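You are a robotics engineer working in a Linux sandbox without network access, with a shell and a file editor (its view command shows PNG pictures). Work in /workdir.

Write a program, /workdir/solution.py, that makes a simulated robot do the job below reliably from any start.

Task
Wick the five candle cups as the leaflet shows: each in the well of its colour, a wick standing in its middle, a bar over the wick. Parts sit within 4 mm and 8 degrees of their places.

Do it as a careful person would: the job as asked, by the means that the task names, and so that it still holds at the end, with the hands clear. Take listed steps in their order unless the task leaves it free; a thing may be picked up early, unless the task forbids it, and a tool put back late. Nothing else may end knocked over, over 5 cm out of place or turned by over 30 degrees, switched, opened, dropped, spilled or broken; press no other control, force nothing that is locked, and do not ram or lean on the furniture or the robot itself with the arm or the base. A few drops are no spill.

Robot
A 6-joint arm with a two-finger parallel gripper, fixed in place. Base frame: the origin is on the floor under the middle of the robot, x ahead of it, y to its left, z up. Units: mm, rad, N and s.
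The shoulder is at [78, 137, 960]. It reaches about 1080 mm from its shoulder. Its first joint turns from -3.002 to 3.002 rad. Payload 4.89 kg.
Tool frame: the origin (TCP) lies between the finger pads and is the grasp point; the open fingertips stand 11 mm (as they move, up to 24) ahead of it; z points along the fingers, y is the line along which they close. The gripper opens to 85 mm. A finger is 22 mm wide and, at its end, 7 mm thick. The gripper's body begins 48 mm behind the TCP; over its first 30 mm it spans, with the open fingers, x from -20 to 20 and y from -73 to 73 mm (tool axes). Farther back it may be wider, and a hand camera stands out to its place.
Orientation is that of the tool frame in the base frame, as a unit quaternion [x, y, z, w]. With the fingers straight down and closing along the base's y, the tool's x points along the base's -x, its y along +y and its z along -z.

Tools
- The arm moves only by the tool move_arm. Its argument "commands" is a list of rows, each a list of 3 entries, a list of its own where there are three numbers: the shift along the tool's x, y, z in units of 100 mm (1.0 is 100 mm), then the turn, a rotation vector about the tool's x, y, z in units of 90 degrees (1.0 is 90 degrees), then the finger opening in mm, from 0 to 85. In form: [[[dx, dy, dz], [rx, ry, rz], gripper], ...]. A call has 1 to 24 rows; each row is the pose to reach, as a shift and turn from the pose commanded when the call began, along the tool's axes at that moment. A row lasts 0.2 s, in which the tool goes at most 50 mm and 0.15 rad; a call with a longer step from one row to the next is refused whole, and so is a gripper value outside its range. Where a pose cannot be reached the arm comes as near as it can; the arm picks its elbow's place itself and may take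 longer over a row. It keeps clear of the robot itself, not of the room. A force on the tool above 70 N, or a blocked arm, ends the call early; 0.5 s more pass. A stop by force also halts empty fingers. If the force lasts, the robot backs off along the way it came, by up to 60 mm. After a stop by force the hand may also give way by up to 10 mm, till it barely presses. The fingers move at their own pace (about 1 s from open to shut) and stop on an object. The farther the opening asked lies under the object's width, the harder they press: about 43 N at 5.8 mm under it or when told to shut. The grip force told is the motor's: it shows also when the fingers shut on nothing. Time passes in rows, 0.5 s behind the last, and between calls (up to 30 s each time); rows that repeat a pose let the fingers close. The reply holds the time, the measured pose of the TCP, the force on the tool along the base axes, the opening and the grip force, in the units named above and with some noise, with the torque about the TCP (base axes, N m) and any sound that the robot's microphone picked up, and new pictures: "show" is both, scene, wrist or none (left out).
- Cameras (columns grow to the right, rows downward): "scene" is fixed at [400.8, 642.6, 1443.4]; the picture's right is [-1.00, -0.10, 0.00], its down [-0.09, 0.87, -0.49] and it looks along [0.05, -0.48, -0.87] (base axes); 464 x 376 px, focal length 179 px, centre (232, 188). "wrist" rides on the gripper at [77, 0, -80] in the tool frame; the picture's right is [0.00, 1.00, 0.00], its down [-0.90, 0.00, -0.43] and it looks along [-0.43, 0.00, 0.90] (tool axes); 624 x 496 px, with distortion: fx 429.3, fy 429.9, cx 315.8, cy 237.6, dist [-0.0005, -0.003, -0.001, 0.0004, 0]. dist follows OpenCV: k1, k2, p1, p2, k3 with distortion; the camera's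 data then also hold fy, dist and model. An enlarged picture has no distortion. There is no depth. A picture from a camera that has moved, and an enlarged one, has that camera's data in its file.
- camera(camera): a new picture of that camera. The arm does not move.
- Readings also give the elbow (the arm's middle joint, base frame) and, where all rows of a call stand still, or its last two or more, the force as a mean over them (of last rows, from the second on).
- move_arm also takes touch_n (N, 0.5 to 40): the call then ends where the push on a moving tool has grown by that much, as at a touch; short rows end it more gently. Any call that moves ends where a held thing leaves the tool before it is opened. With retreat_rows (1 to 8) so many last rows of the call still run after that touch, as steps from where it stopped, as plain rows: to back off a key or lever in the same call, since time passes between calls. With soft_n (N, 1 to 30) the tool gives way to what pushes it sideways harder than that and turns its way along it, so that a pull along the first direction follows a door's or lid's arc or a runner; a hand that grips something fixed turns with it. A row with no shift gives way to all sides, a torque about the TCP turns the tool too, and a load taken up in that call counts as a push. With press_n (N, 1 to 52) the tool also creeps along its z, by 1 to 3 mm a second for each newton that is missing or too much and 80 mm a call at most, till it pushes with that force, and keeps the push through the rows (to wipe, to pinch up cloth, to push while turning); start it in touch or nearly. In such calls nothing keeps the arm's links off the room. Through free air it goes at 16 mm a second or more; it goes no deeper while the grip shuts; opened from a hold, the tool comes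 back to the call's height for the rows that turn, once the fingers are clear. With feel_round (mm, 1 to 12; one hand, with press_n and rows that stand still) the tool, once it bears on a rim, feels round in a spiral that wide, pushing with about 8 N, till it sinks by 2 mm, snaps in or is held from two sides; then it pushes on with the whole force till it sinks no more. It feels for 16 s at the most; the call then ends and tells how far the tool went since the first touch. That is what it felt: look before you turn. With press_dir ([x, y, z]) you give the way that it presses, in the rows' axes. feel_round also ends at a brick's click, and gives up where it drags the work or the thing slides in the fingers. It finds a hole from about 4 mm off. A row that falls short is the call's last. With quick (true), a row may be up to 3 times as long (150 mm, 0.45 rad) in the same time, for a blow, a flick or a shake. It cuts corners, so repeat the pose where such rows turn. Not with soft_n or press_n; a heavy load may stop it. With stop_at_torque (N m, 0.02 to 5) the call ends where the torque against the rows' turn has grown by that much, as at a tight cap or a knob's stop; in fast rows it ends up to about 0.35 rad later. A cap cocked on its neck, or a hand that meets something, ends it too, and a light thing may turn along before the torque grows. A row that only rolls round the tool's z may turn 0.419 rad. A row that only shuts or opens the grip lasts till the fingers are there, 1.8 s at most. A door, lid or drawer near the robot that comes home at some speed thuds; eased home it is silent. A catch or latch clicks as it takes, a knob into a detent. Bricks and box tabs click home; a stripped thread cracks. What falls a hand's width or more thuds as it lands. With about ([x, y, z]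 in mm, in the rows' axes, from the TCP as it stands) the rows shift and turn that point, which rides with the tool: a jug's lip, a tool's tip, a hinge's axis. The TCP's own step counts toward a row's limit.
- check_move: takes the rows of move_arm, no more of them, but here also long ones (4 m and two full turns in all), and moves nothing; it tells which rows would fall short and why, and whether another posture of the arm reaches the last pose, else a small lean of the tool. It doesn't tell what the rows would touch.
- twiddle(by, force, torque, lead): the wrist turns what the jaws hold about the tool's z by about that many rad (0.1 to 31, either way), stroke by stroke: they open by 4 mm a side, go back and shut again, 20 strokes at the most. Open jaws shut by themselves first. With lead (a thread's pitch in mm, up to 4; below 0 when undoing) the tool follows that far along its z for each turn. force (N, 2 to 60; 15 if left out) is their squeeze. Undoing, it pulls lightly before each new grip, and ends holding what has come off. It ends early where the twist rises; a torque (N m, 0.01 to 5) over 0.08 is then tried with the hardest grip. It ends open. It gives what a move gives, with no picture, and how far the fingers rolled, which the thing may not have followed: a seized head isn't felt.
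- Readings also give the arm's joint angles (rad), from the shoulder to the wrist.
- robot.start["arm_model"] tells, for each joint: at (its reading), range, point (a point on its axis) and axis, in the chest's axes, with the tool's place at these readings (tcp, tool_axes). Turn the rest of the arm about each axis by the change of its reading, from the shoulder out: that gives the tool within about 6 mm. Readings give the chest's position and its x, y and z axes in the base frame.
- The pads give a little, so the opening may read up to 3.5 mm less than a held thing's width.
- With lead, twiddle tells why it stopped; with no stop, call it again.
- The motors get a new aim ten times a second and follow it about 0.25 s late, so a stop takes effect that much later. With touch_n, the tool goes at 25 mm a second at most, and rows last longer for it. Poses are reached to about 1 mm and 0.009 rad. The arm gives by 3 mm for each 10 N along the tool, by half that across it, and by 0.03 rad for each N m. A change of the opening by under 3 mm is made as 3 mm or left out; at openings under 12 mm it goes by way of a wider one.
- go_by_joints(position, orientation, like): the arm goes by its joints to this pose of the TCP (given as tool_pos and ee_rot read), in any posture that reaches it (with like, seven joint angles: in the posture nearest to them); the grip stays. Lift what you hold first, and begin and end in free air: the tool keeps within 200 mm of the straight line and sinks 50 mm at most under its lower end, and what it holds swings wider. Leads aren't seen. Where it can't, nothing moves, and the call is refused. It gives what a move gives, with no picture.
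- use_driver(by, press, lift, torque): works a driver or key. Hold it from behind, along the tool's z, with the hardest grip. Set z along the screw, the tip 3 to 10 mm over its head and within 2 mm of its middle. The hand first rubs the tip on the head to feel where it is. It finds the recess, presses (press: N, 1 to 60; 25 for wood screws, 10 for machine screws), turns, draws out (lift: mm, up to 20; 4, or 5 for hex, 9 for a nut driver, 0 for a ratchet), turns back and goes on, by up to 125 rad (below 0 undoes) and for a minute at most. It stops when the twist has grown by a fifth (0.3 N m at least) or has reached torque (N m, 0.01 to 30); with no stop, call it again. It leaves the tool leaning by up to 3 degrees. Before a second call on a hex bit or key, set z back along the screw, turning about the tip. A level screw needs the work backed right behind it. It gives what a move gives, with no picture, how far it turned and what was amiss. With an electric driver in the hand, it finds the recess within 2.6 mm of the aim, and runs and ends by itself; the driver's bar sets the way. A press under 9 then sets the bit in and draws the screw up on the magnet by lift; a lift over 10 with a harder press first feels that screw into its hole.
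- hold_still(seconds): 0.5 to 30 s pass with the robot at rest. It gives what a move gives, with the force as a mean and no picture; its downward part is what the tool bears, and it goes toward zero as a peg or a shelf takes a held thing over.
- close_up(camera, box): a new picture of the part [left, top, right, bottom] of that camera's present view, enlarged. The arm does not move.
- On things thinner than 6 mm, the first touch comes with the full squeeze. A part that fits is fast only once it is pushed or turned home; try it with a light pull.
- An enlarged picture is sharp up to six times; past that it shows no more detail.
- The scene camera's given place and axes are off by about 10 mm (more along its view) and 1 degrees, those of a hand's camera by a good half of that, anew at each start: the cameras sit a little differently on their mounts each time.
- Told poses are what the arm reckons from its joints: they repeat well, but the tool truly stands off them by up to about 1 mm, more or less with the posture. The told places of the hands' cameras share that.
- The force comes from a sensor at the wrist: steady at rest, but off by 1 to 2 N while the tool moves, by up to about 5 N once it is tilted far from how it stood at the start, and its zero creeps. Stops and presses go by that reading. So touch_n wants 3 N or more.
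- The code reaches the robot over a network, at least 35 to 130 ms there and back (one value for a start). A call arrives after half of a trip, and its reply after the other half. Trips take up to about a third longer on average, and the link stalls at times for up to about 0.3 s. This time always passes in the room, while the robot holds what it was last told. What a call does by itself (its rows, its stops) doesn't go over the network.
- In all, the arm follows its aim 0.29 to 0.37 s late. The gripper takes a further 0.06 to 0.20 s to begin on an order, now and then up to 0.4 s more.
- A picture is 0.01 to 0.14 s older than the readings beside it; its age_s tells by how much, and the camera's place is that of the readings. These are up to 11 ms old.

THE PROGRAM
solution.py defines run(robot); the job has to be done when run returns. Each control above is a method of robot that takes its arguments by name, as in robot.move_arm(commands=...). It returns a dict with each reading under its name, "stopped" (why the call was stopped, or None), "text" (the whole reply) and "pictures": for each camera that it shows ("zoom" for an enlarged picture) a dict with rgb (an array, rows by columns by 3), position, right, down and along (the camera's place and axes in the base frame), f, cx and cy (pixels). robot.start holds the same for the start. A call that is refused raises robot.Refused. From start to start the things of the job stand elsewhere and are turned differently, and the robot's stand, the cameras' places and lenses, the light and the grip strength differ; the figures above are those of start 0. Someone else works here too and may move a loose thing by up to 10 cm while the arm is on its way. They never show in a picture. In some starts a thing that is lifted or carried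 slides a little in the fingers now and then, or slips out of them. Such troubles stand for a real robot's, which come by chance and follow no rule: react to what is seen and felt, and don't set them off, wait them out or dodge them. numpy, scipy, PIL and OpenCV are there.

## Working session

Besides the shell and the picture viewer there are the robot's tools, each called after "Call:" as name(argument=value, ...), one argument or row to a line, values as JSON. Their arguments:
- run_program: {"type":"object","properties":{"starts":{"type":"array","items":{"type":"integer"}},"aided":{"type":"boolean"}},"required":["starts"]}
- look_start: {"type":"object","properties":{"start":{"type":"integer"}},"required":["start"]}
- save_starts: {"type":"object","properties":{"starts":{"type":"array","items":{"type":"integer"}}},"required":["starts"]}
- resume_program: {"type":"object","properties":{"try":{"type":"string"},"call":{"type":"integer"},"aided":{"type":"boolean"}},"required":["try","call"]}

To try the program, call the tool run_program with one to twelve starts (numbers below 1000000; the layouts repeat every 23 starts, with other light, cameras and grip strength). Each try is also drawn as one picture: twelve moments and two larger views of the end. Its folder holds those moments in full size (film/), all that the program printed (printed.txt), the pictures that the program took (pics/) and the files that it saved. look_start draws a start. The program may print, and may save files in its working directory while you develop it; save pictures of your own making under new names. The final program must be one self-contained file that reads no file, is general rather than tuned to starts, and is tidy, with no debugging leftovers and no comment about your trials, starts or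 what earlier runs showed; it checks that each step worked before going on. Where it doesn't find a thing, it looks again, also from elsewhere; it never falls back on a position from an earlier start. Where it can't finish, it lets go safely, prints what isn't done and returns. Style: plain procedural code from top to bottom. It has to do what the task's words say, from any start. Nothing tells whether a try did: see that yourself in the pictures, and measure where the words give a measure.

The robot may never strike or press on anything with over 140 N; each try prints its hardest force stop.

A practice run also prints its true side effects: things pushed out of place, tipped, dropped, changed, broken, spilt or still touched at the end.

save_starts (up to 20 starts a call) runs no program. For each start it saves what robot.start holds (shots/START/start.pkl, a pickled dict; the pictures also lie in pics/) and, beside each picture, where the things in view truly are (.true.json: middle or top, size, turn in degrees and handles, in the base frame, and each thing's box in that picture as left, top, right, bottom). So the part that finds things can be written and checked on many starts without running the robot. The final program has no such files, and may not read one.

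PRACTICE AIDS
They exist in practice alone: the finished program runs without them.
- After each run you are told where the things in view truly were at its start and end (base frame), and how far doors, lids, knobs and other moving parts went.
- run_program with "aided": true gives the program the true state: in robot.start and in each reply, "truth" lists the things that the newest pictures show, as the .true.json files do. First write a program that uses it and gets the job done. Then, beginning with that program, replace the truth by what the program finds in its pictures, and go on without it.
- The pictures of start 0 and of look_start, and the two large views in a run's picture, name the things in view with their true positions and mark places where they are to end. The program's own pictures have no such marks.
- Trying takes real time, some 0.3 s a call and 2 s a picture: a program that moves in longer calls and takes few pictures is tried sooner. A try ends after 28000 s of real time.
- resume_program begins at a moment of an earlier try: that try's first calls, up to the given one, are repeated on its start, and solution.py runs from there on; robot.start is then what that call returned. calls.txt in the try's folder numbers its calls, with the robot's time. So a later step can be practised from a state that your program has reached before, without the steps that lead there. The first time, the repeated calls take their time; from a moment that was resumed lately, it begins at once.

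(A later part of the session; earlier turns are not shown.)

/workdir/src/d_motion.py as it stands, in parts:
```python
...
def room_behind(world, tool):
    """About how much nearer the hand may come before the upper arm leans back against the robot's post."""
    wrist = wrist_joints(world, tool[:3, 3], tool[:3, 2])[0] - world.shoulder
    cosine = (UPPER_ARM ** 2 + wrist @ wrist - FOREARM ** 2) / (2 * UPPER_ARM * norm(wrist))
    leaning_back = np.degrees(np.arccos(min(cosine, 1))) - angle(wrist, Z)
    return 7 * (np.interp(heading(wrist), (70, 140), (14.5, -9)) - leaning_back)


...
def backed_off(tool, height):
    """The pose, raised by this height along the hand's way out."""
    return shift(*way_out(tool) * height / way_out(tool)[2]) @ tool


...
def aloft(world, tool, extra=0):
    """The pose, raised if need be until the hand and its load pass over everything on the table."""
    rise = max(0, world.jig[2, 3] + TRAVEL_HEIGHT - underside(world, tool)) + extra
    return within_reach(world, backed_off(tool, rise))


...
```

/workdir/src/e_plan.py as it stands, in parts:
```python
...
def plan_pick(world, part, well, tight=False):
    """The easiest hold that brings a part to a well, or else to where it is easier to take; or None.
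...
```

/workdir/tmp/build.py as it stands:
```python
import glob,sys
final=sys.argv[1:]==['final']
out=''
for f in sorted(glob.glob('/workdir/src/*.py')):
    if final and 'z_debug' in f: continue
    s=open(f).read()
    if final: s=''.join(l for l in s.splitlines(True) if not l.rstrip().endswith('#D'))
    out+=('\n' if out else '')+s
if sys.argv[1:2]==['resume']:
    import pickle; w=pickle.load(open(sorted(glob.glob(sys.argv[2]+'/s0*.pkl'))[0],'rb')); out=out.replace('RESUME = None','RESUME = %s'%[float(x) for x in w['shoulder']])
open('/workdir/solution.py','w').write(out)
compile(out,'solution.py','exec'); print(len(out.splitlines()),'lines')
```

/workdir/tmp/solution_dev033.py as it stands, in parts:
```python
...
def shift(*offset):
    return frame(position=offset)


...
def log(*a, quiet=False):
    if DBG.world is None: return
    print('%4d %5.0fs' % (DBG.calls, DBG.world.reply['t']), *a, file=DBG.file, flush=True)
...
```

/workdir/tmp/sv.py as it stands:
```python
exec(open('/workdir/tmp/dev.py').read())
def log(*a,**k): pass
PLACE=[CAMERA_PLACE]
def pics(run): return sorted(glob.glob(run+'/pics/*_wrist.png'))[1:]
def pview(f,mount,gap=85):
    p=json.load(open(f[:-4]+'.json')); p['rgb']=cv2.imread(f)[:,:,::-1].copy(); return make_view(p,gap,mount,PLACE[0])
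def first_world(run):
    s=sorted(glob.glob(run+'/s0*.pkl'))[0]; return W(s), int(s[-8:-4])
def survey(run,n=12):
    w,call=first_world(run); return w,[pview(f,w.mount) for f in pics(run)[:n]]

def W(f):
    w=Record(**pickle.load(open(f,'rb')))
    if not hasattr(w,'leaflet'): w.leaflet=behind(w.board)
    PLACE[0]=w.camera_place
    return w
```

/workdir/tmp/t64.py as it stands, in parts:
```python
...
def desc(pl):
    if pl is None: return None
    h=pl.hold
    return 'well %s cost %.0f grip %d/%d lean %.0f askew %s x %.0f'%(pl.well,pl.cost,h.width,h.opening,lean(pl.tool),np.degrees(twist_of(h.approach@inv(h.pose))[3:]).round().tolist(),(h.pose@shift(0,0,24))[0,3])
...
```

```bash
cd /workdir; python tmp/t64.py; cat > tmp/t87.py <<'E'
exec(open('/workdir/tmp/t64.py').read().split("if __name__")[0])
w=W('/workdir/runs/033_start221/s0015.pkl' if glob.glob('/workdir/runs/033_start221/s0015.pkl') else sorted(glob.glob('/workdir/runs/033_start221/s0*.pkl'))[0]); w.held=None; w.opening=85
p=[p for p in w.parts if p.kind=='cup'][0]; w.parts=[p]; p.failed_tools=[]
for x,y in ((75,344),(60,310),(0,320),(-60,320),(-120,330),(-180,330),(-260,370),(-300,430),(150,300),(250,290)):
    p.pose=shift(x,y,767.5)
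    pl=plan_pick(w,p,p.colour) or plan_pick(w,p,p.colour,True)
    print(x,y,desc(pl), pl and round(room_behind(w,backed_off(pl.tool,70))), pl and (aloft(w,pl.tool)[:3,3]-pl.tool[:3,3]))
E
python tmp/t87.py
```

```text
2436
024_start111/s0199 well None cost 111 grip 3/21 lean 45 askew [0.0, 0.0, 0.0] x -6 0.7s
024_start33/s0188 well None cost 87 grip 16/69 lean 45 askew [-0.0, 0.0, 50.0] x 0 0.4s
0 bar [638. 709. 754.] tilt 0 well 2 cost 39 grip 16/25 lean 0 askew [0.0, 0.0, 0.0] x -22 0.4s
14 bar [343. 700. 757.] tilt 90 well None cost 28 grip 8/17 lean 0 askew [0.0, 0.0, 0.0] x -16 1.9s
10 bar [678. 792. 750.] tilt 8 well 3 cost 51 grip 16/69 lean 21 askew [0.0, -0.0, -50.0] x -16 0.6s
9 bar [584. 712. 758.] tilt 90 well None cost 63 grip 66/84 lean 0 askew [0.0, 0.0, 0.0] x -0 2.9s
7 wick [477. 378. 746.] tilt 95 well None cost 57 grip 3/21 lean 50 askew [0.0, 0.0, 0.0] x -3 0.9s
6 bar [495. 688. 758.] tilt 90 well None cost 8 grip 66/84 lean 0 askew [0.0, 0.0, 0.0] x 0 4.0s
20 wick [572. 377. 746.] tilt 95 well None cost 56 grip 3/21 lean 50 askew [0.0, 0.0, 0.0] x -3 0.7s
20 bar [795. 683. 760.] tilt 8 well 4 cost 44 grip 66/84 lean 36 askew [0.0, -0.0, 0.0] x -0 0.3s
19 wick [270. 385. 746.] tilt 96 well None cost 65 grip 3/21 lean 36 askew [0.0, -0.0, 0.0] x -1 0.5s
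12 wick [432. 375. 746.] tilt 95 well None cost 57 grip 3/21 lean 50 askew [0.0, 0.0, 0.0] x -3 0.9s
22 bar [679. 745. 757.] tilt 90 well None cost 39 grip 8/26 lean 15 askew [15.0, 0.0, 0.0] x 0 0.8s
[0, 1, 2, 3, 4, 5, 6, 7, 8, 9, 10, 11, 12, 13, 14, 15, 16, 17, 18, 19, 20, 21, 22]
75 344 well 1 cost 0 grip 52/70 lean 0 askew [0.0, 0.0, 0.0] x 0 45 [ 0.   0.  81.8]
60 310 well 1 cost 5 grip 52/70 lean 15 askew [0.0, 0.0, 0.0] x -3 66 [ 0.   0.  85.1]
0 320 well 1 cost 2 grip 52/70 lean 0 askew [0.0, 0.0, 0.0] x 0 6 [-2.2 11.8 81.8]
-60 320 well 1 cost 0 grip 52/70 lean 0 askew [0.0, 0.0, 0.0] x 0 0 [-6.1 16.2 81.8]
-120 330 well 1 cost 0 grip 52/70 lean 0 askew [0.0, 0.0, 0.0] x 0 15 [-0.7  1.4 81.8]
-180 330 well 1 cost 0 grip 52/70 lean 0 askew [0.0, 0.0, 0.0] x 0 26 [ 0.   0.  81.8]
-260 370 well 1 cost 0 grip 52/70 lean 0 askew [0.0, 0.0, 0.0] x 0 80 [ 0.   0.  81.8]
-300 430 well 1 cost 0 grip 52/70 lean 0 askew [0.0, 0.0, 0.0] x 0 135 [ 0.   0.  81.8]
150 300 well 1 cost 4 grip 52/70 lean 0 askew [0.0, 0.0, 0.0] x 0 4 [ 4.1 13.5 81.8]
250 290 well 1 cost 0 grip 52/70 lean 0 askew [0.0, 0.0, 0.0] x 0 48 [ 0.  -0.  81.8]
```

```bash
cd /workdir; python tmp/build.py; cat > tmp/sum.py <<'E'
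import sys,glob,re,collections
for d in sorted(glob.glob('/workdir/runs/%s_start*'%sys.argv[1])):
    L=open(d+'/log.txt').read().splitlines()
    c=collections.Counter(re.sub(r'in row \d+','',l.split('] ')[-1])[:44] for l in L if 'TROUBLE' in l)
    extra={k:sum(k in l for l in L) for k in ('SHORT','LAG','INSPECT','JIG')}
    print(d.split('/')[-1],L[-1][5:40],dict(c),{k:v for k,v in extra.items() if v})
E
python tmp/sum.py 033
```

```text
1988 lines
033_start203   582s END undone [] cpu 68 MB 317 {} {'INSPECT': 2}
033_start204   526s END undone [] cpu 80 MB 313 {'stopped : the held thing left the tool; the ': 2} {}
033_start206   518s END undone [] cpu 99 MB 311 {'stopped : the held thing left the tool; the ': 1} {}
033_start207   527s END undone [] cpu 80 MB 321 {"a cup isn't where it was": 1, 'stopped : the held thing left the tool; the ': 1} {}
033_start213   478s END undone [] cpu 70 MB 320 {} {}
033_start214   495s END undone [] cpu 65 MB 327 {"a cup isn't where it was": 1} {}
033_start216   628s END undone [] cpu 115 MB 321 {'stopped : the held thing left the tool; the ': 3} {}
033_start217   459s END undone [] cpu 61 MB 317 {} {}
033_start221   623s END undone [] cpu 117 MB 326 {"a bar isn't where it was": 1, "the place for the bar isn't as it was": 2} {}
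033_start230   529s END undone [] cpu 77 MB 317 {'stopped : the held thing left the tool; the ': 2} {}
033_start253   467s END undone [] cpu 67 MB 321 {} {}
033_start276   592s END undone [] cpu 73 MB 322 {"a cup isn't where it was": 4, 'the arm falls short': 3} {'SHORT': 17, 'LAG': 17}
```

Call:
run_program(
  starts=[276,200,201,202,205,208,209,210,211,212,215,218],
)

```text
start 276: the program ran to its end; ended at 479 s after 198 calls; force stops 0; side effects: none; picture: runs/035_start276/film.png
truly, at the start (base frame, mm): pouring jig middle [405.0, 684.0, 762.0], turned 0.0 degrees; candle cup middle [72.0, 578.0, 776.0], turned -108.0 degrees; tabbed wick middle [518.0, 384.0, 780.0], turned 133.0 degrees; centring bar middle [654.0, 581.0, 763.0], turned 0.0 degrees; candle cup middle [94.0, 417.0, 773.0], turned -155.0 degrees; tabbed wick middle [645.0, 457.0, 789.0], turned 0.0 degrees; centring bar middle [755.0, 570.0, 763.0], turned 0.0 degrees; candle cup middle [210.0, 570.0, 776.0], turned 0.0 degrees; centring bar middle [639.0, 709.0, 755.0], turned 5.0 degrees; candle cup middle [318.0, 415.0, 772.0], turned 144.0 degrees; tabbed wick middle [604.0, 503.0, 789.0], turned -145.0 degrees; centring bar middle [764.0, 715.0, 753.0], turned -106.0 degrees; candle cup middle [449.0, 454.0, 776.0], turned -80.0 degrees; tabbed wick middle [675.0, 512.0, 789.0], turned 0.0 degrees; centring bar middle [655.0, 670.0, 763.0], turned 0.0 degrees; blue t-shirt middle [-172.0, 360.0, 777.0], its own corners (two of the hem, then the upper outer ends) [[-130.0, 342.0, 748.0], [-196.0, 347.0, 747.0], [-263.0, 343.0, 747.0], [-117.0, 404.0, 747.0]], the middle of its top edge [-211.0, 371.0, 782.0], 20% lying open
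truly, at the end (base frame, mm): pouring jig middle [405.0, 684.0, 762.0], turned 0.0 degrees; candle cup middle [261.0, 692.0, 790.0], turned -118.0 degrees; tabbed wick middle [548.0, 692.0, 809.0], turned -148.0 degrees; centring bar middle [333.0, 692.0, 820.0], turned 90.0 degrees; candle cup middle [334.0, 692.0, 790.0], turned 164.0 degrees; tabbed wick middle [405.0, 693.0, 809.0], turned 21.0 degrees; centring bar middle [477.0, 691.0, 820.0], turned 91.0 degrees; candle cup middle [405.0, 692.0, 790.0], turned -40.0 degrees; tabbed wick middle [476.0, 692.0, 809.0], turned 28.0 degrees; centring bar middle [404.0, 692.0, 820.0], turned -90.0 degrees; candle cup middle [477.0, 691.0, 790.0], turned 117.0 degrees; tabbed wick middle [261.0, 692.0, 809.0], turned -115.0 degrees; centring bar middle [548.0, 691.0, 820.0], turned -90.0 degrees; candle cup middle [548.0, 692.0, 790.0], turned -100.0 degrees; tabbed wick middle [333.0, 693.0, 809.0], turned 30.0 degrees; centring bar middle [262.0, 691.0, 820.0], turned -90.0 degrees
Looking again: a cup isn't where it was
end t=479 undone []

start 200: the program ran to its end; ended at 470 s after 197 calls; force stops 0; side effects: none; picture: runs/035_start200/film.png
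truly, at the start (base frame, mm): pouring jig middle [256.0, 671.0, 762.0], turned -1.0 degrees; candle cup middle [-41.0, 601.0, 776.0], turned -139.0 degrees; tabbed wick middle [427.0, 361.0, 780.0], turned -37.0 degrees; centring bar middle [477.0, 567.0, 761.0], turned -148.0 degrees; candle cup middle [81.0, 559.0, 776.0], turned 52.0 degrees; tabbed wick middle [493.0, 442.0, 789.0], turned -1.0 degrees; centring bar middle [604.0, 554.0, 763.0], turned -1.0 degrees; candle cup middle [-117.0, 455.0, 776.0], turned 117.0 degrees; tabbed wick middle [580.0, 440.0, 789.0], turned -18.0 degrees; centring bar middle [506.0, 691.0, 755.0], turned -169.0 degrees; candle cup middle [175.0, 517.0, 776.0], turned 33.0 degrees; tabbed wick middle [464.0, 497.0, 789.0], turned -1.0 degrees; centring bar middle [593.0, 664.0, 763.0], turned 121.0 degrees; candle cup middle [306.0, 468.0, 776.0], turned -43.0 degrees; tabbed wick middle [524.0, 496.0, 789.0], turned -1.0 degrees; centring bar middle [505.0, 655.0, 763.0], turned -1.0 degrees
truly, at the end (base frame, mm): pouring jig middle [256.0, 671.0, 762.0], turned -1.0 degrees; candle cup middle [112.0, 680.0, 790.0], turned -160.0 degrees; tabbed wick middle [399.0, 678.0, 809.0], turned -21.0 degrees; centring bar middle [184.0, 680.0, 820.0], turned -91.0 degrees; candle cup middle [184.0, 680.0, 790.0], turned 82.0 degrees; tabbed wick middle [255.0, 678.0, 809.0], turned 29.0 degrees; centring bar middle [328.0, 677.0, 820.0], turned 90.0 degrees; candle cup middle [255.0, 678.0, 790.0], turned 127.0 degrees; tabbed wick middle [327.0, 678.0, 809.0], turned 11.0 degrees; centring bar middle [255.0, 679.0, 820.0], turned -91.0 degrees; candle cup middle [328.0, 678.0, 790.0], turned -7.0 degrees; tabbed wick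 middle [112.0, 680.0, 809.0], turned 39.0 degrees; centring bar middle [399.0, 678.0, 820.0], turned 90.0 degrees; candle cup middle [399.0, 678.0, 790.0], turned -74.0 degrees; tabbed wick middle [184.0, 680.0, 809.0], turned 40.0 degrees; centring bar middle [112.0, 680.0, 820.0], turned 89.0 degrees
end t=470 undone []

start 201: the program ran to its end; ended at 971 s after 310 calls; force stops 0; side effects: none; picture: runs/035_start201/film.png
truly, at the start (base frame, mm): pouring jig middle [354.0, 675.0, 762.0], turned 0.0 degrees; candle cup middle [165.0, 459.0, 776.0], turned -79.0 degrees; tabbed wick middle [416.0, 429.0, 789.0], turned -94.0 degrees; centring bar middle [534.0, 575.0, 755.0], turned 124.0 degrees; candle cup middle [377.0, 506.0, 776.0], turned 101.0 degrees; tabbed wick middle [593.0, 447.0, 789.0], turned 0.0 degrees; centring bar middle [683.0, 542.0, 762.0], turned -10.0 degrees; candle cup middle [40.0, 524.0, 776.0], turned 82.0 degrees; tabbed wick middle [653.0, 446.0, 789.0], turned 0.0 degrees; centring bar middle [626.0, 606.0, 763.0], turned -4.0 degrees; candle cup middle [24.0, 437.0, 776.0], turned -33.0 degrees; tabbed wick middle [564.0, 502.0, 789.0], turned 0.0 degrees; centring bar middle [704.0, 609.0, 763.0], turned 0.0 degrees; candle cup middle [-3.0, 600.0, 776.0], turned 21.0 degrees; tabbed wick middle [624.0, 501.0, 789.0], turned 0.0 degrees; centring bar middle [653.0, 704.0, 755.0], turned 13.0 degrees
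truly, at the end (base frame, mm): pouring jig middle [354.0, 675.0, 762.0], turned 0.0 degrees; candle cup middle [211.0, 683.0, 790.0], turned -65.0 degrees; tabbed wick middle [210.0, 684.0, 809.0], turned -64.0 degrees; centring bar middle [210.0, 683.0, 820.0], turned 90.0 degrees; candle cup middle [283.0, 683.0, 790.0], turned 160.0 degrees; tabbed wick middle [426.0, 683.0, 809.0], turned 19.0 degrees; centring bar middle [353.0, 683.0, 820.0], turned -90.0 degrees; candle cup middle [354.0, 683.0, 790.0], turned 26.0 degrees; tabbed wick middle [499.0, 682.0, 809.0], turned 20.0 degrees; centring bar middle [499.0, 682.0, 820.0], turned -90.0 degrees; candle cup middle [426.0, 682.0, 790.0], turned -93.0 degrees; tabbed wick middle [283.0, 684.0, 809.0], turned 30.0 degrees; centring bar middle [283.0, 683.0, 820.0], turned 90.0 degrees; candle cup middle [499.0, 681.0, 790.0], turned -39.0 degrees; tabbed wick middle [354.0, 684.0, 809.0], turned 29.0 degrees; centring bar middle [426.0, 683.0, 820.0], turned 90.0 degrees
Looking again: stopped in row 6: the held thing left the tool; the commanded pose is now the measured one
Looking again: stopped in row 4: the held thing left the tool; the commanded pose is now the measured one
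end t=971 undone []

start 202: the program ran to its end; ended at 467 s after 197 calls; force stops 0; side effects: none; picture: runs/035_start202/film.png
truly, at the start (base frame, mm): pouring jig middle [255.0, 684.0, 762.0], turned 0.0 degrees; candle cup middle [17.0, 580.0, 776.0], turned 94.0 degrees; tabbed wick middle [419.0, 462.0, 789.0], turned 60.0 degrees; centring bar middle [505.0, 570.0, 763.0], turned 0.0 degrees; candle cup middle [114.0, 536.0, 776.0], turned -111.0 degrees; tabbed wick middle [495.0, 457.0, 789.0], turned 0.0 degrees; centring bar middle [631.0, 596.0, 762.0], turned 38.0 degrees; candle cup middle [240.0, 515.0, 776.0], turned -115.0 degrees; tabbed wick middle [555.0, 457.0, 789.0], turned 0.0 degrees; centring bar middle [528.0, 726.0, 753.0], turned 144.0 degrees; candle cup middle [-39.0, 422.0, 774.0], turned 19.0 degrees; tabbed wick middle [465.0, 512.0, 789.0], turned 0.0 degrees; centring bar middle [597.0, 723.0, 753.0], turned -125.0 degrees; candle cup middle [-114.0, 523.0, 776.0], turned -129.0 degrees; tabbed wick middle [525.0, 512.0, 789.0], turned 0.0 degrees; centring bar middle [505.0, 670.0, 763.0], turned 0.0 degrees
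truly, at the end (base frame, mm): pouring jig middle [255.0, 684.0, 762.0], turned 0.0 degrees; candle cup middle [112.0, 692.0, 790.0], turned 84.0 degrees; tabbed wick middle [183.0, 691.0, 809.0], turned 89.0 degrees; centring bar middle [184.0, 692.0, 820.0], turned 90.0 degrees; candle cup middle [184.0, 692.0, 790.0], turned -81.0 degrees; tabbed wick middle [328.0, 692.0, 809.0], turned 3.0 degrees; centring bar middle [328.0, 692.0, 820.0], turned -90.0 degrees; candle cup middle [255.0, 691.0, 790.0], turned -75.0 degrees; tabbed wick middle [400.0, 692.0, 809.0], turned 21.0 degrees; centring bar middle [255.0, 692.0, 820.0], turned 90.0 degrees; candle cup middle [328.0, 692.0, 790.0], turned -30.0 degrees; tabbed wick middle [112.0, 693.0, 809.0], turned 38.0 degrees; centring bar middle [401.0, 692.0, 820.0], turned -89.0 degrees; candle cup middle [400.0, 692.0, 790.0], turned 158.0 degrees; tabbed wick middle [255.0, 692.0, 809.0], turned 20.0 degrees; centring bar middle [112.0, 692.0, 820.0], turned 90.0 degrees
Looking again: stopped in row 4: the held thing left the tool; the commanded pose is now the measured one
end t=467 undone []

start 205: the program ran to its end; ended at 430 s after 187 calls; force stops 0; side effects: none; picture: runs/035_start205/film.png
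truly, at the start (base frame, mm): pouring jig middle [305.0, 734.0, 762.0], turned 0.0 degrees; candle cup middle [111.0, 601.0, 776.0], turned -16.0 degrees; tabbed wick middle [459.0, 460.0, 780.0], turned 142.0 degrees; centring bar middle [529.0, 638.0, 762.0], turned 15.0 degrees; candle cup middle [211.0, 608.0, 776.0], turned 114.0 degrees; tabbed wick middle [545.0, 507.0, 789.0], turned 0.0 degrees; centring bar middle [655.0, 620.0, 763.0], turned 0.0 degrees; candle cup middle [-56.0, 617.0, 776.0], turned 43.0 degrees; tabbed wick middle [605.0, 507.0, 789.0], turned 0.0 degrees; centring bar middle [561.0, 777.0, 755.0], turned 19.0 degrees; candle cup middle [303.0, 550.0, 776.0], turned 144.0 degrees; tabbed wick middle [515.0, 562.0, 789.0], turned 0.0 degrees; centring bar middle [648.0, 756.0, 755.0], turned 106.0 degrees; candle cup middle [22.0, 500.0, 776.0], turned 114.0 degrees; tabbed wick middle [575.0, 562.0, 789.0], turned 0.0 degrees; centring bar middle [555.0, 720.0, 763.0], turned 0.0 degrees
truly, at the end (base frame, mm): pouring jig middle [305.0, 734.0, 762.0], turned 0.0 degrees; candle cup middle [162.0, 740.0, 790.0], turned -16.0 degrees; tabbed wick middle [448.0, 742.0, 809.0], turned -158.0 degrees; centring bar middle [162.0, 741.0, 820.0], turned 90.0 degrees; candle cup middle [234.0, 742.0, 790.0], turned 154.0 degrees; tabbed wick middle [306.0, 742.0, 809.0], turned 30.0 degrees; centring bar middle [376.0, 741.0, 820.0], turned 90.0 degrees; candle cup middle [306.0, 741.0, 790.0], turned 53.0 degrees; tabbed wick middle [377.0, 742.0, 809.0], turned 30.0 degrees; centring bar middle [305.0, 742.0, 820.0], turned -90.0 degrees; candle cup middle [377.0, 741.0, 790.0], turned 114.0 degrees; tabbed wick middle [161.0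, 741.0, 809.0], turned 29.0 degrees; centring bar middle [449.0, 742.0, 820.0], turned 89.0 degrees; candle cup middle [449.0, 742.0, 790.0], turned 53.0 degrees; tabbed wick middle [234.0, 742.0, 809.0], turned 30.0 degrees; centring bar middle [234.0, 741.0, 820.0], turned 90.0 degrees
end t=430 undone []

start 208: the program ran to its end; ended at 529 s after 217 calls; force stops 0; side effects: none; picture: runs/035_start208/film.png
truly, at the start (base frame, mm): pouring jig middle [301.0, 719.0, 762.0], turned -179.0 degrees; candle cup middle [221.0, 555.0, 776.0], turned 161.0 degrees; tabbed wick middle [439.0, 431.0, 780.0], turned -19.0 degrees; centring bar middle [536.0, 611.0, 763.0], turned 28.0 degrees; candle cup middle [-10.0, 526.0, 776.0], turned 90.0 degrees; tabbed wick middle [545.0, 507.0, 789.0], turned 0.0 degrees; centring bar middle [675.0, 626.0, 763.0], turned 24.0 degrees; candle cup middle [22.0, 636.0, 776.0], turned 47.0 degrees; tabbed wick middle [605.0, 507.0, 789.0], turned 0.0 degrees; centring bar middle [636.0, 753.0, 755.0], turned -7.0 degrees; candle cup middle [-64.0, 644.0, 776.0], turned -156.0 degrees; tabbed wick middle [515.0, 562.0, 789.0], turned 0.0 degrees; centring bar middle [635.0, 686.0, 763.0], turned 176.0 degrees; candle cup middle [331.0, 521.0, 776.0], turned 52.0 degrees; tabbed wick middle [575.0, 562.0, 789.0], turned 0.0 degrees; centring bar middle [563.0, 757.0, 755.0], turned 71.0 degrees
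truly, at the end (base frame, mm): pouring jig middle [301.0, 719.0, 762.0], turned -179.0 degrees; candle cup middle [444.0, 714.0, 790.0], turned 127.0 degrees; tabbed wick middle [444.0, 715.0, 809.0], turned 12.0 degrees; centring bar middle [445.0, 714.0, 820.0], turned 91.0 degrees; candle cup middle [373.0, 712.0, 790.0], turned 32.0 degrees; tabbed wick middle [301.0, 712.0, 809.0], turned 31.0 degrees; centring bar middle [300.0, 712.0, 820.0], turned -89.0 degrees; candle cup middle [301.0, 712.0, 790.0], turned -16.0 degrees; tabbed wick middle [374.0, 713.0, 809.0], turned 31.0 degrees; centring bar middle [373.0, 712.0, 820.0], turned 91.0 degrees; candle cup middle [229.0, 710.0, 790.0], turned -146.0 degrees; tabbed wick middle [157.0, 708.0, 809.0], turned 31.0 degrees; centring bar middle [156.0, 707.0, 820.0], turned -90.0 degrees; candle cup middle [157.0, 708.0, 790.0], turned 73.0 degrees; tabbed wick middle [228.0, 710.0, 809.0], turned 31.0 degrees; centring bar middle [229.0, 710.0, 820.0], turned 91.0 degrees
Looking again: stopped in row 5: the held thing left the tool; the commanded pose is now the measured one
Looking again: stopped in row 5: the held thing left the tool; the commanded pose is now the measured one
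end t=529 undone []

start 209: the program ran to its end; ended at 512 s after 209 calls; force stops 0; side effects: none; picture: runs/035_start209/film.png
truly, at the start (base frame, mm): pouring jig middle [208.0, 723.0, 762.0], turned 0.0 degrees; candle cup middle [-128.0, 659.0, 776.0], turned 52.0 degrees; tabbed wick middle [421.0, 442.0, 780.0], turned -171.0 degrees; centring bar middle [458.0, 610.0, 763.0], turned 0.0 degrees; candle cup middle [249.0, 527.0, 776.0], turned 41.0 degrees; tabbed wick middle [438.0, 499.0, 789.0], turned 64.0 degrees; centring bar middle [558.0, 611.0, 763.0], turned 0.0 degrees; candle cup middle [39.0, 614.0, 776.0], turned -146.0 degrees; tabbed wick middle [509.0, 497.0, 789.0], turned 0.0 degrees; centring bar middle [458.0, 660.0, 763.0], turned 0.0 degrees; candle cup middle [18.0, 503.0, 776.0], turned -31.0 degrees; tabbed wick middle [419.0, 552.0, 789.0], turned 0.0 degrees; centring bar middle [540.0, 742.0, 755.0], turned -21.0 degrees; candle cup middle [-164.0, 554.0, 776.0], turned -72.0 degrees; tabbed wick middle [479.0, 552.0, 789.0], turned 0.0 degrees; centring bar middle [469.0, 761.0, 752.0], turned -112.0 degrees
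truly, at the end (base frame, mm): pouring jig middle [208.0, 723.0, 762.0], turned 0.0 degrees; candle cup middle [63.0, 730.0, 790.0], turned 40.0 degrees; tabbed wick middle [351.0, 732.0, 809.0], turned -151.0 degrees; centring bar middle [136.0, 730.0, 820.0], turned 90.0 degrees; candle cup middle [136.0, 730.0, 790.0], turned 82.0 degrees; tabbed wick middle [208.0, 731.0, 809.0], turned 93.0 degrees; centring bar middle [350.0, 732.0, 820.0], turned -90.0 degrees; candle cup middle [208.0, 731.0, 790.0], turned -125.0 degrees; tabbed wick middle [279.0, 731.0, 809.0], turned 20.0 degrees; centring bar middle [63.0, 730.0, 820.0], turned 90.0 degrees; candle cup middle [280.0, 730.0, 790.0], turned -11.0 degrees; tabbed wick middle [62.0, 731.0, 809.0], turned 40.0 degrees; centring bar middle [280.0, 730.0, 820.0], turned -90.0 degrees; candle cup middle [352.0, 732.0, 790.0], turned -149.0 degrees; tabbed wick middle [135.0, 731.0, 809.0], turned 28.0 degrees; centring bar middle [208.0, 731.0, 820.0], turned -90.0 degrees
Looking again: stopped in row 5: the held thing left the tool; the commanded pose is now the measured one
end t=512 undone []

start 210: the program ran to its end; ended at 494 s after 214 calls; force stops 0; side effects: none; picture: runs/035_start210/film.png
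truly, at the start (base frame, mm): pouring jig middle [205.0, 684.0, 762.0], turned 0.0 degrees; candle cup middle [-23.0, 447.0, 776.0], turned 81.0 degrees; tabbed wick middle [297.0, 388.0, 780.0], turned 173.0 degrees; centring bar middle [428.0, 585.0, 761.0], turned 48.0 degrees; candle cup middle [-61.0, 572.0, 776.0], turned -63.0 degrees; tabbed wick middle [445.0, 457.0, 789.0], turned 0.0 degrees; centring bar middle [555.0, 570.0, 763.0], turned 0.0 degrees; candle cup middle [-169.0, 564.0, 776.0], turned 39.0 degrees; tabbed wick middle [533.0, 456.0, 789.0], turned 147.0 degrees; centring bar middle [490.0, 735.0, 752.0], turned -145.0 degrees; candle cup middle [-137.0, 476.0, 776.0], turned -119.0 degrees; tabbed wick middle [415.0, 512.0, 789.0], turned 0.0 degrees; centring bar middle [555.0, 608.0, 763.0], turned -165.0 degrees; candle cup middle [173.0, 475.0, 776.0], turned 165.0 degrees; tabbed wick middle [475.0, 512.0, 789.0], turned 0.0 degrees; centring bar middle [455.0, 670.0, 763.0], turned 0.0 degrees
truly, at the end (base frame, mm): pouring jig middle [205.0, 684.0, 762.0], turned 0.0 degrees; candle cup middle [61.0, 693.0, 790.0], turned 85.0 degrees; tabbed wick middle [348.0, 693.0, 809.0], turned -167.0 degrees; centring bar middle [61.0, 693.0, 820.0], turned 90.0 degrees; candle cup middle [134.0, 692.0, 790.0], turned -53.0 degrees; tabbed wick middle [206.0, 692.0, 809.0], turned 30.0 degrees; centring bar middle [277.0, 691.0, 820.0], turned 90.0 degrees; candle cup middle [206.0, 692.0, 790.0], turned 40.0 degrees; tabbed wick middle [277.0, 692.0, 809.0], turned 163.0 degrees; centring bar middle [348.0, 692.0, 820.0], turned 90.0 degrees; candle cup middle [277.0, 692.0, 790.0], turned -122.0 degrees; tabbed wick middle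 [61.0, 693.0, 809.0], turned 36.0 degrees; centring bar middle [206.0, 692.0, 820.0], turned -90.0 degrees; candle cup middle [348.0, 692.0, 790.0], turned 125.0 degrees; tabbed wick middle [134.0, 692.0, 809.0], turned 30.0 degrees; centring bar middle [135.0, 692.0, 820.0], turned 90.0 degrees
Looking again: stopped in row 4: the held thing left the tool; the commanded pose is now the measured one
Looking again: stopped in row 4: the held thing left the tool; the commanded pose is now the measured one
end t=494 undone []

start 211: the program ran to its end; ended at 455 s after 187 calls; force stops 0; side effects: none; picture: runs/035_start211/film.png
truly, at the start (base frame, mm): pouring jig middle [186.0, 674.0, 762.0], turned 0.0 degrees; candle cup middle [-80.0, 467.0, 776.0], turned 3.0 degrees; tabbed wick middle [345.0, 433.0, 789.0], turned -43.0 degrees; centring bar middle [436.0, 560.0, 763.0], turned 0.0 degrees; candle cup middle [-192.0, 429.0, 776.0], turned 125.0 degrees; tabbed wick middle [426.0, 447.0, 789.0], turned 0.0 degrees; centring bar middle [536.0, 560.0, 763.0], turned 0.0 degrees; candle cup middle [218.0, 445.0, 776.0], turned 172.0 degrees; tabbed wick middle [486.0, 447.0, 789.0], turned 0.0 degrees; centring bar middle [436.0, 610.0, 763.0], turned 0.0 degrees; candle cup middle [-180.0, 606.0, 776.0], turned -104.0 degrees; tabbed wick middle [396.0, 502.0, 789.0], turned 0.0 degrees; centring bar middle [573.0, 673.0, 755.0], turned 100.0 degrees; candle cup middle [-9.0, 563.0, 776.0], turned 129.0 degrees; tabbed wick middle [456.0, 502.0, 789.0], turned 0.0 degrees; centring bar middle [498.0, 713.0, 755.0], turned -147.0 degrees
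truly, at the end (base frame, mm): pouring jig middle [186.0, 674.0, 762.0], turned 0.0 degrees; candle cup middle [42.0, 682.0, 790.0], turned -7.0 degrees; tabbed wick middle [114.0, 683.0, 809.0], turned 1.0 degrees; centring bar middle [115.0, 682.0, 820.0], turned 90.0 degrees; candle cup middle [115.0, 682.0, 790.0], turned 125.0 degrees; tabbed wick middle [258.0, 683.0, 809.0], turned 20.0 degrees; centring bar middle [186.0, 682.0, 820.0], turned 90.0 degrees; candle cup middle [186.0, 682.0, 790.0], turned -139.0 degrees; tabbed wick middle [329.0, 682.0, 809.0], turned 29.0 degrees; centring bar middle [43.0, 682.0, 820.0], turned 90.0 degrees; candle cup middle [258.0, 682.0, 790.0], turned -104.0 degrees; tabbed wick middle [42.0, 683.0, 809.0], turned 40.0 degrees; centring bar middle [330.0, 682.0, 820.0], turned 90.0 degrees; candle cup middle [330.0, 682.0, 790.0], turned 69.0 degrees; tabbed wick middle [186.0, 683.0, 809.0], turned 30.0 degrees; centring bar middle [259.0, 683.0, 820.0], turned -90.0 degrees
end t=455 undone []

start 212: the program ran to its end; ended at 456 s after 198 calls; force stops 0; side effects: none; picture: runs/035_start212/film.png
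truly, at the start (base frame, mm): pouring jig middle [205.0, 684.0, 762.0], turned 0.0 degrees; candle cup middle [-47.0, 563.0, 776.0], turned -170.0 degrees; tabbed wick middle [309.0, 391.0, 780.0], turned 136.0 degrees; centring bar middle [455.0, 570.0, 763.0], turned 0.0 degrees; candle cup middle [-179.0, 518.0, 776.0], turned 143.0 degrees; tabbed wick middle [445.0, 457.0, 789.0], turned 0.0 degrees; centring bar middle [555.0, 570.0, 763.0], turned 0.0 degrees; candle cup middle [8.0, 441.0, 776.0], turned 106.0 degrees; tabbed wick middle [505.0, 457.0, 789.0], turned 0.0 degrees; centring bar middle [455.0, 620.0, 763.0], turned 0.0 degrees; candle cup middle [-160.0, 423.0, 774.0], turned -165.0 degrees; tabbed wick middle [415.0, 537.0, 789.0], turned -1.0 degrees; centring bar middle [624.0, 636.0, 752.0], turned -33.0 degrees; candle cup middle [158.0, 490.0, 776.0], turned 77.0 degrees; tabbed wick middle [475.0, 512.0, 789.0], turned 0.0 degrees; centring bar middle [487.0, 681.0, 761.0], turned 153.0 degrees
truly, at the end (base frame, mm): pouring jig middle [205.0, 684.0, 762.0], turned 0.0 degrees; candle cup middle [61.0, 692.0, 790.0], turned -179.0 degrees; tabbed wick middle [349.0, 692.0, 809.0], turned 157.0 degrees; centring bar middle [133.0, 692.0, 820.0], turned 90.0 degrees; candle cup middle [133.0, 692.0, 790.0], turned 143.0 degrees; tabbed wick middle [205.0, 692.0, 809.0], turned 30.0 degrees; centring bar middle [277.0, 692.0, 820.0], turned 90.0 degrees; candle cup middle [205.0, 691.0, 790.0], turned 127.0 degrees; tabbed wick middle [277.0, 693.0, 809.0], turned 1.0 degrees; centring bar middle [61.0, 692.0, 820.0], turned 90.0 degrees; candle cup middle [277.0, 692.0, 790.0], turned 155.0 degrees; tabbed wick middle [62.0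, 692.0, 809.0], turned 39.0 degrees; centring bar middle [349.0, 691.0, 820.0], turned -90.0 degrees; candle cup middle [349.0, 691.0, 790.0], turned 35.0 degrees; tabbed wick middle [133.0, 692.0, 809.0], turned 30.0 degrees; centring bar middle [205.0, 692.0, 820.0], turned 90.0 degrees
Looking again: stopped in row 6: the held thing left the tool; the commanded pose is now the measured one
end t=456 undone []

start 215: the program ran to its end; ended at 429 s after 187 calls; force stops 0; side effects: none; picture: runs/035_start215/film.png
truly, at the start (base frame, mm): pouring jig middle [305.0, 684.0, 762.0], turned 0.0 degrees; candle cup middle [-60.0, 554.0, 776.0], turned -97.0 degrees; tabbed wick middle [384.0, 409.0, 780.0], turned 151.0 degrees; centring bar middle [555.0, 570.0, 763.0], turned 0.0 degrees; candle cup middle [133.0, 558.0, 776.0], turned -132.0 degrees; tabbed wick middle [532.0, 472.0, 789.0], turned 80.0 degrees; centring bar middle [655.0, 570.0, 763.0], turned 0.0 degrees; candle cup middle [273.0, 521.0, 776.0], turned 146.0 degrees; tabbed wick middle [632.0, 450.0, 789.0], turned 134.0 degrees; centring bar middle [555.0, 620.0, 763.0], turned 0.0 degrees; candle cup middle [15.0, 485.0, 776.0], turned 0.0 degrees; tabbed wick middle [515.0, 512.0, 789.0], turned 0.0 degrees; centring bar middle [655.0, 620.0, 763.0], turned 0.0 degrees; candle cup middle [43.0, 566.0, 776.0], turned 126.0 degrees; tabbed wick middle [560.0, 531.0, 789.0], turned 111.0 degrees; centring bar middle [644.0, 739.0, 751.0], turned 157.0 degrees
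truly, at the end (base frame, mm): pouring jig middle [305.0, 684.0, 762.0], turned 0.0 degrees; candle cup middle [161.0, 691.0, 790.0], turned -117.0 degrees; tabbed wick middle [377.0, 692.0, 809.0], turned 170.0 degrees; centring bar middle [234.0, 691.0, 820.0], turned 90.0 degrees; candle cup middle [233.0, 691.0, 790.0], turned -102.0 degrees; tabbed wick middle [305.0, 692.0, 809.0], turned 110.0 degrees; centring bar middle [377.0, 691.0, 820.0], turned 90.0 degrees; candle cup middle [304.0, 692.0, 790.0], turned 116.0 degrees; tabbed wick middle [450.0, 693.0, 809.0], turned 154.0 degrees; centring bar middle [161.0, 692.0, 820.0], turned 90.0 degrees; candle cup middle [378.0, 691.0, 790.0], turned -60.0 degrees; tabbed wick middle [161.0, 692.0, 809.0], turned 30.0 degrees; centring bar middle [305.0, 692.0, 820.0], turned 90.0 degrees; candle cup middle [449.0, 692.0, 790.0], turned 65.0 degrees; tabbed wick middle [234.0, 692.0, 809.0], turned 149.0 degrees; centring bar middle [450.0, 692.0, 820.0], turned 90.0 degrees
end t=429 undone []

start 218: the program ran to its end; ended at 466 s after 196 calls; force stops 0; side effects: none; picture: runs/035_start218/film.png
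truly, at the start (base frame, mm): pouring jig middle [129.0, 669.0, 762.0], turned 0.0 degrees; candle cup middle [75.0, 516.0, 776.0], turned -134.0 degrees; tabbed wick middle [287.0, 367.0, 780.0], turned 119.0 degrees; centring bar middle [380.0, 556.0, 763.0], turned 0.0 degrees; candle cup middle [32.0, 427.0, 776.0], turned 162.0 degrees; tabbed wick middle [370.0, 443.0, 789.0], turned 0.0 degrees; centring bar middle [480.0, 556.0, 763.0], turned 0.0 degrees; candle cup middle [-129.0, 600.0, 776.0], turned 36.0 degrees; tabbed wick middle [430.0, 443.0, 789.0], turned 0.0 degrees; centring bar middle [380.0, 606.0, 763.0], turned 0.0 degrees; candle cup middle [-28.0, 509.0, 776.0], turned -130.0 degrees; tabbed wick middle [340.0, 498.0, 789.0], turned 0.0 degrees; centring bar middle [529.0, 683.0, 755.0], turned -103.0 degrees; candle cup middle [-247.0, 438.0, 776.0], turned -125.0 degrees; tabbed wick middle [400.0, 498.0, 789.0], turned 0.0 degrees; centring bar middle [446.0, 709.0, 753.0], turned -43.0 degrees
truly, at the end (base frame, mm): pouring jig middle [129.0, 669.0, 762.0], turned 0.0 degrees; candle cup middle [-15.0, 676.0, 790.0], turned -125.0 degrees; tabbed wick middle [273.0, 678.0, 809.0], turned 140.0 degrees; centring bar middle [57.0, 676.0, 820.0], turned 90.0 degrees; candle cup middle [58.0, 676.0, 790.0], turned -167.0 degrees; tabbed wick middle [130.0, 677.0, 809.0], turned 30.0 degrees; centring bar middle [129.0, 677.0, 820.0], turned 90.0 degrees; candle cup middle [130.0, 677.0, 790.0], turned 47.0 degrees; tabbed wick middle [200.0, 679.0, 809.0], turned 29.0 degrees; centring bar middle [-15.0, 676.0, 820.0], turned 90.0 degrees; candle cup middle [201.0, 678.0, 790.0], turned -110.0 degrees; tabbed wick middle [-16.0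, 677.0, 809.0], turned 42.0 degrees; centring bar middle [273.0, 678.0, 820.0], turned -90.0 degrees; candle cup middle [273.0, 678.0, 790.0], turned -134.0 degrees; tabbed wick middle [58.0, 676.0, 809.0], turned 37.0 degrees; centring bar middle [200.0, 678.0, 820.0], turned -91.0 degrees
end t=466 undone []
```

```bash
cd /workdir; python tmp/sum.py 035
```

```text
035_start200   470s END undone [] cpu 64 MB 320 {} {}
035_start201   971s END undone [] cpu 272 MB 317 {'stopped : the held thing left the tool; the ': 2} {'INSPECT': 10}
035_start202   467s END undone [] cpu 68 MB 322 {'stopped : the held thing left the tool; the ': 1} {}
035_start205   430s END undone [] cpu 61 MB 319 {} {}
035_start208   529s END undone [] cpu 79 MB 317 {'stopped : the held thing left the tool; the ': 2} {}
035_start209   512s END undone [] cpu 83 MB 319 {'stopped : the held thing left the tool; the ': 1} {}
035_start210   494s END undone [] cpu 72 MB 323 {'stopped : the held thing left the tool; the ': 2} {}
035_start211   455s END undone [] cpu 57 MB 315 {} {}
035_start212   456s END undone [] cpu 64 MB 323 {'stopped : the held thing left the tool; the ': 1} {}
035_start215   429s END undone [] cpu 62 MB 319 {} {}
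035_start218   466s END undone [] cpu 62 MB 318 {} {'INSPECT': 1}
035_start276   479s END undone [] cpu 59 MB 318 {"a cup isn't where it was": 1} {}
```

```bash
cd /workdir; grep -v 'parts:\|mouth vote' runs/035_start201/log.txt | cut -c1-165 | awk '$1>=140' | grep -v '  well\| stock ' | head -120
```

```text
 140   343s     pick bar mark 0.75 d [-0.3  0.1  0.1] rot [ 0.1 -0.2 -0.1] 
 143   346s   grip missed 0.2 gap 15.9 force 15 None
 144   350s     hold bar mark 0.57 d [ 0.   0.  -0.2] rot [ 0.1 -0.1 -0. ] 
 144   350s     target cup mark 0.72 d [ 0.5 -0.2  0. ] rot [ 0.  0. -0.] 
 144   350s      in cup: standing 0.72 leaning 0.73 tilt 2
 144   350s     target wick mark 0.72 d [-0.2 -0.2  0. ] rot [-0.  0. -0.] 
 146   354s   put missed -0.2 off [-0.5  0.2] force [0.3, 0.5, 1.5] stopped in row 3: the force on the tool 
 149   359s     left bar mark 0.60 d [-0.6 -0.   0. ] rot [ 0. -0. -0.] 
 149   359s      in cup: standing 0.71 leaning 0.71 tilt 3
 149   359s pick bar [703.4 610.  761.4] tilt 0 -> well 1 1 cost 4 grip 16/34 lean 0 askew [0. 0. 0.]
 150   363s     pick bar mark 0.64 d [ 0.1 -0.3  0.1] rot [-0.   1.  -0.2] 
 153   367s   grip missed 0.1 gap 15.9 force 22 None
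 154   373s     hold bar mark 0.64 d [ 0.   0.3 -4.2] rot [-0.2 -0.2 -0. ] 
 155   374s     hold bar mark 0.66 d [-0.  -0.1  0.1] rot [-0.   0.1  0. ] 
 155   374s     target cup mark 0.75 d [0.9 0.2 0. ] rot [ 0.  0. -0.] 
 155   374s      in cup: standing 0.80 leaning 0.80 tilt 1
 155   374s     target wick mark 0.80 d [-0.1  0.  -0. ] rot [-0.  0. -0.] 
 157   379s   put missed -0.0 off [-0.2  0.1] force [-0.1, 1.1, 1.2] stopped in row 3: the force on the tool 
 160   383s     left bar mark 0.58 d [-0.3  0.1  0. ] rot [ 0. -0. -0.] 
 160   383s      in cup: standing 0.80 leaning 0.76 tilt 2
 160   383s pick bar [682.3 541.6 760.1] tilt 11 -> well 2 2 cost 8 grip 66/84 lean 11 askew [0. 0. 0.]
 161   387s     pick bar mark 0.75 d [0.2 1.  0. ] rot [-9.5 -0.7  0.2] 
 161   387s pick bar [682.5 542.6 760.2] tilt 14 -> well 2 2 cost 8 grip 66/84 lean 12 askew [-0.  0.  0.]
 162   390s     pick bar mark 0.76 d [-0.   0.1 -0. ] rot [-0.  -0.7  0.2] 
 165   394s   grip missed 0.4 gap 66.1 force 21 None
 166   399s     hold bar mark 0.74 d [-0.1  0.2  0.7] rot [-1.7 -0.5  0.2] 
 166   399s     target cup mark 0.79 d [-0.8  0.1  0. ] rot [ 0. -0.  0.] 
 166   399s      in cup: standing 0.80 leaning 0.89 tilt 3
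 166   399s     target wick mark 0.80 d [-0.5  0.1  0. ] rot [-0. -0. -0.] 
 168   404s   put missed 0.3 off [-0.3  0.3] force [-0.4, 0.0, 2.0] stopped in row 3: the force on the tool 
 171   408s     left bar mark 0.77 d [-0.1  0.1  0. ] rot [ 0. -0. -0.] 
 171   408s      in cup: standing 0.59 leaning 0.62 tilt 3
 171   408s pick bar [651.8 705.3 753.3] tilt 0 -> well 3 3 cost 10 grip 16/34 lean 15 askew [ 0. -0.  0.]
 172   412s     pick bar mark 0.76 d [ 0.4 -0.3  0.1] rot [-0.   0.3 -0.4] 
 175   415s   grip missed 0.3 gap 15.9 force 13 None
 176   415s STOP stopped in row 4: the held thing left the tool; the commanded pose is now the measured one [661.9, 706.9, 890.6] 9.6
 176   416s TROUBLE [661.7 707.8 890.6] stopped in row 4: the held thing left the tool; the commanded pose is now the measured one
 181   426s pick bar [659.3 711.4 755.3] tilt 89 -> well 3 None cost 38 grip 66/84 lean 29 askew [ 0. -0.  0.]
 182   441s     pick bar mark 0.77 d [-0.5  0.3  0.4] rot [ 0.1  0.6 -0.2] 
 185   445s   grip missed 0.1 gap 66.1 force 21 None
 186   450s     hold bar mark 0.94 d [-0.   0.1 -0.2] rot [-0.3 -0.4  0.2] 
 192   466s pick bar [442.8 494.8 753.9] tilt 0 -> well 3 3 cost 0 grip 16/34 lean 0 askew [0. 0. 0.]
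 193   481s     pick bar mark 0.69 d [ 0.2 -0.3  0. ] rot [-0.   0.9  0.1] 
 196   484s   grip missed -0.0 gap 15.9 force 14 None
 198   491s     hold bar mark 0.70 d [0.  0.1 0.1] rot [-0.2 -0.5 -0.1] 
 198   491s     target cup mark 0.66 d [-0.4 -0.2  0. ] rot [ 0.  0. -0.] 
 198   491s      in cup: standing 0.79 leaning 0.85 tilt 1
 198   491s     target wick mark 0.79 d [0.2 0.6 0. ] rot [-0. -0.  0.] 
 200   496s   put missed 0.1 off [-0.2  0.7] force [-0.1, 0.0, 1.8] stopped in row 3: the force on the tool 
 203   500s     left bar mark 0.62 d [-0.  1. -0.] rot [ 0.  -0.  -0.1] 
 203   500s      in cup: standing 0.85 leaning 0.81 tilt 1
 220   542s INSPECT 0
 223   570s INSPECT 1
 226   589s INSPECT 2
 229   609s INSPECT 3
 232   629s INSPECT 4
 249   699s INSPECT 0
 252   724s INSPECT 1
 255   744s INSPECT 2
 258   767s INSPECT 3
 261   788s INSPECT 4
 281   861s pick bar [631.3 587.1 766.6] tilt 90 -> well 4 None cost 59 grip 66/84 lean 13 askew [0. 0. 0.]
 283   898s     pick bar mark 0.74 d [-0.4 -0.3  0. ] rot [6.6 1.1 4.5] 
 283   898s pick bar [630.9 586.8 766.6] tilt 96 -> well 4 None cost 66 grip 66/84 lean 18 askew [0. 0. 0.]
 284   907s     pick bar mark 0.81 d [ 0.3  0.  -0.1] rot [ 0.1  0.5 -1. ] 
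 287   912s   grip missed -0.4 gap 66.1 force 21 None
 288   917s     hold bar mark 0.90 d [ 0.   1.2 -1. ] rot [-2.5  0.   0.4] 
 295   936s pick bar [442.7 487.8 753.4] tilt 0 -> well 4 4 cost 0 grip 16/34 lean 0 askew [0. 0. 0.]
 296   940s     pick bar mark 0.66 d [ 0.1 -0.6  0. ] rot [0.1 0.  0.1] 
 299   944s   grip missed -0.3 gap 15.9 force 22 None
 300   949s     hold bar mark 0.65 d [ 0.1 -0.6  1. ] rot [-1.4  1.4  0. ] 
 300   949s     target cup mark 0.75 d [ 0.3 -0.8  0. ] rot [0. 0. 0.] 
 300   949s      in cup: standing 0.88 leaning 0.91 tilt 3
 300   949s     target wick mark 0.88 d [ 0.2 -0.  -0. ] rot [ 0.  -0.   0.2] 
 302   953s   put missed 1.1 off [0.4 0.2] force [0.4, 0.4, 0.2] stopped in row 3: the force on the tool 
 305   958s     left bar mark 0.62 d [0.4 0.3 0. ] rot [-0. -0. -0.] 
 305   958s      in cup: standing 0.83 leaning 0.79 tilt 1
 310   971s END undone [] cpu 272 MB 317
```

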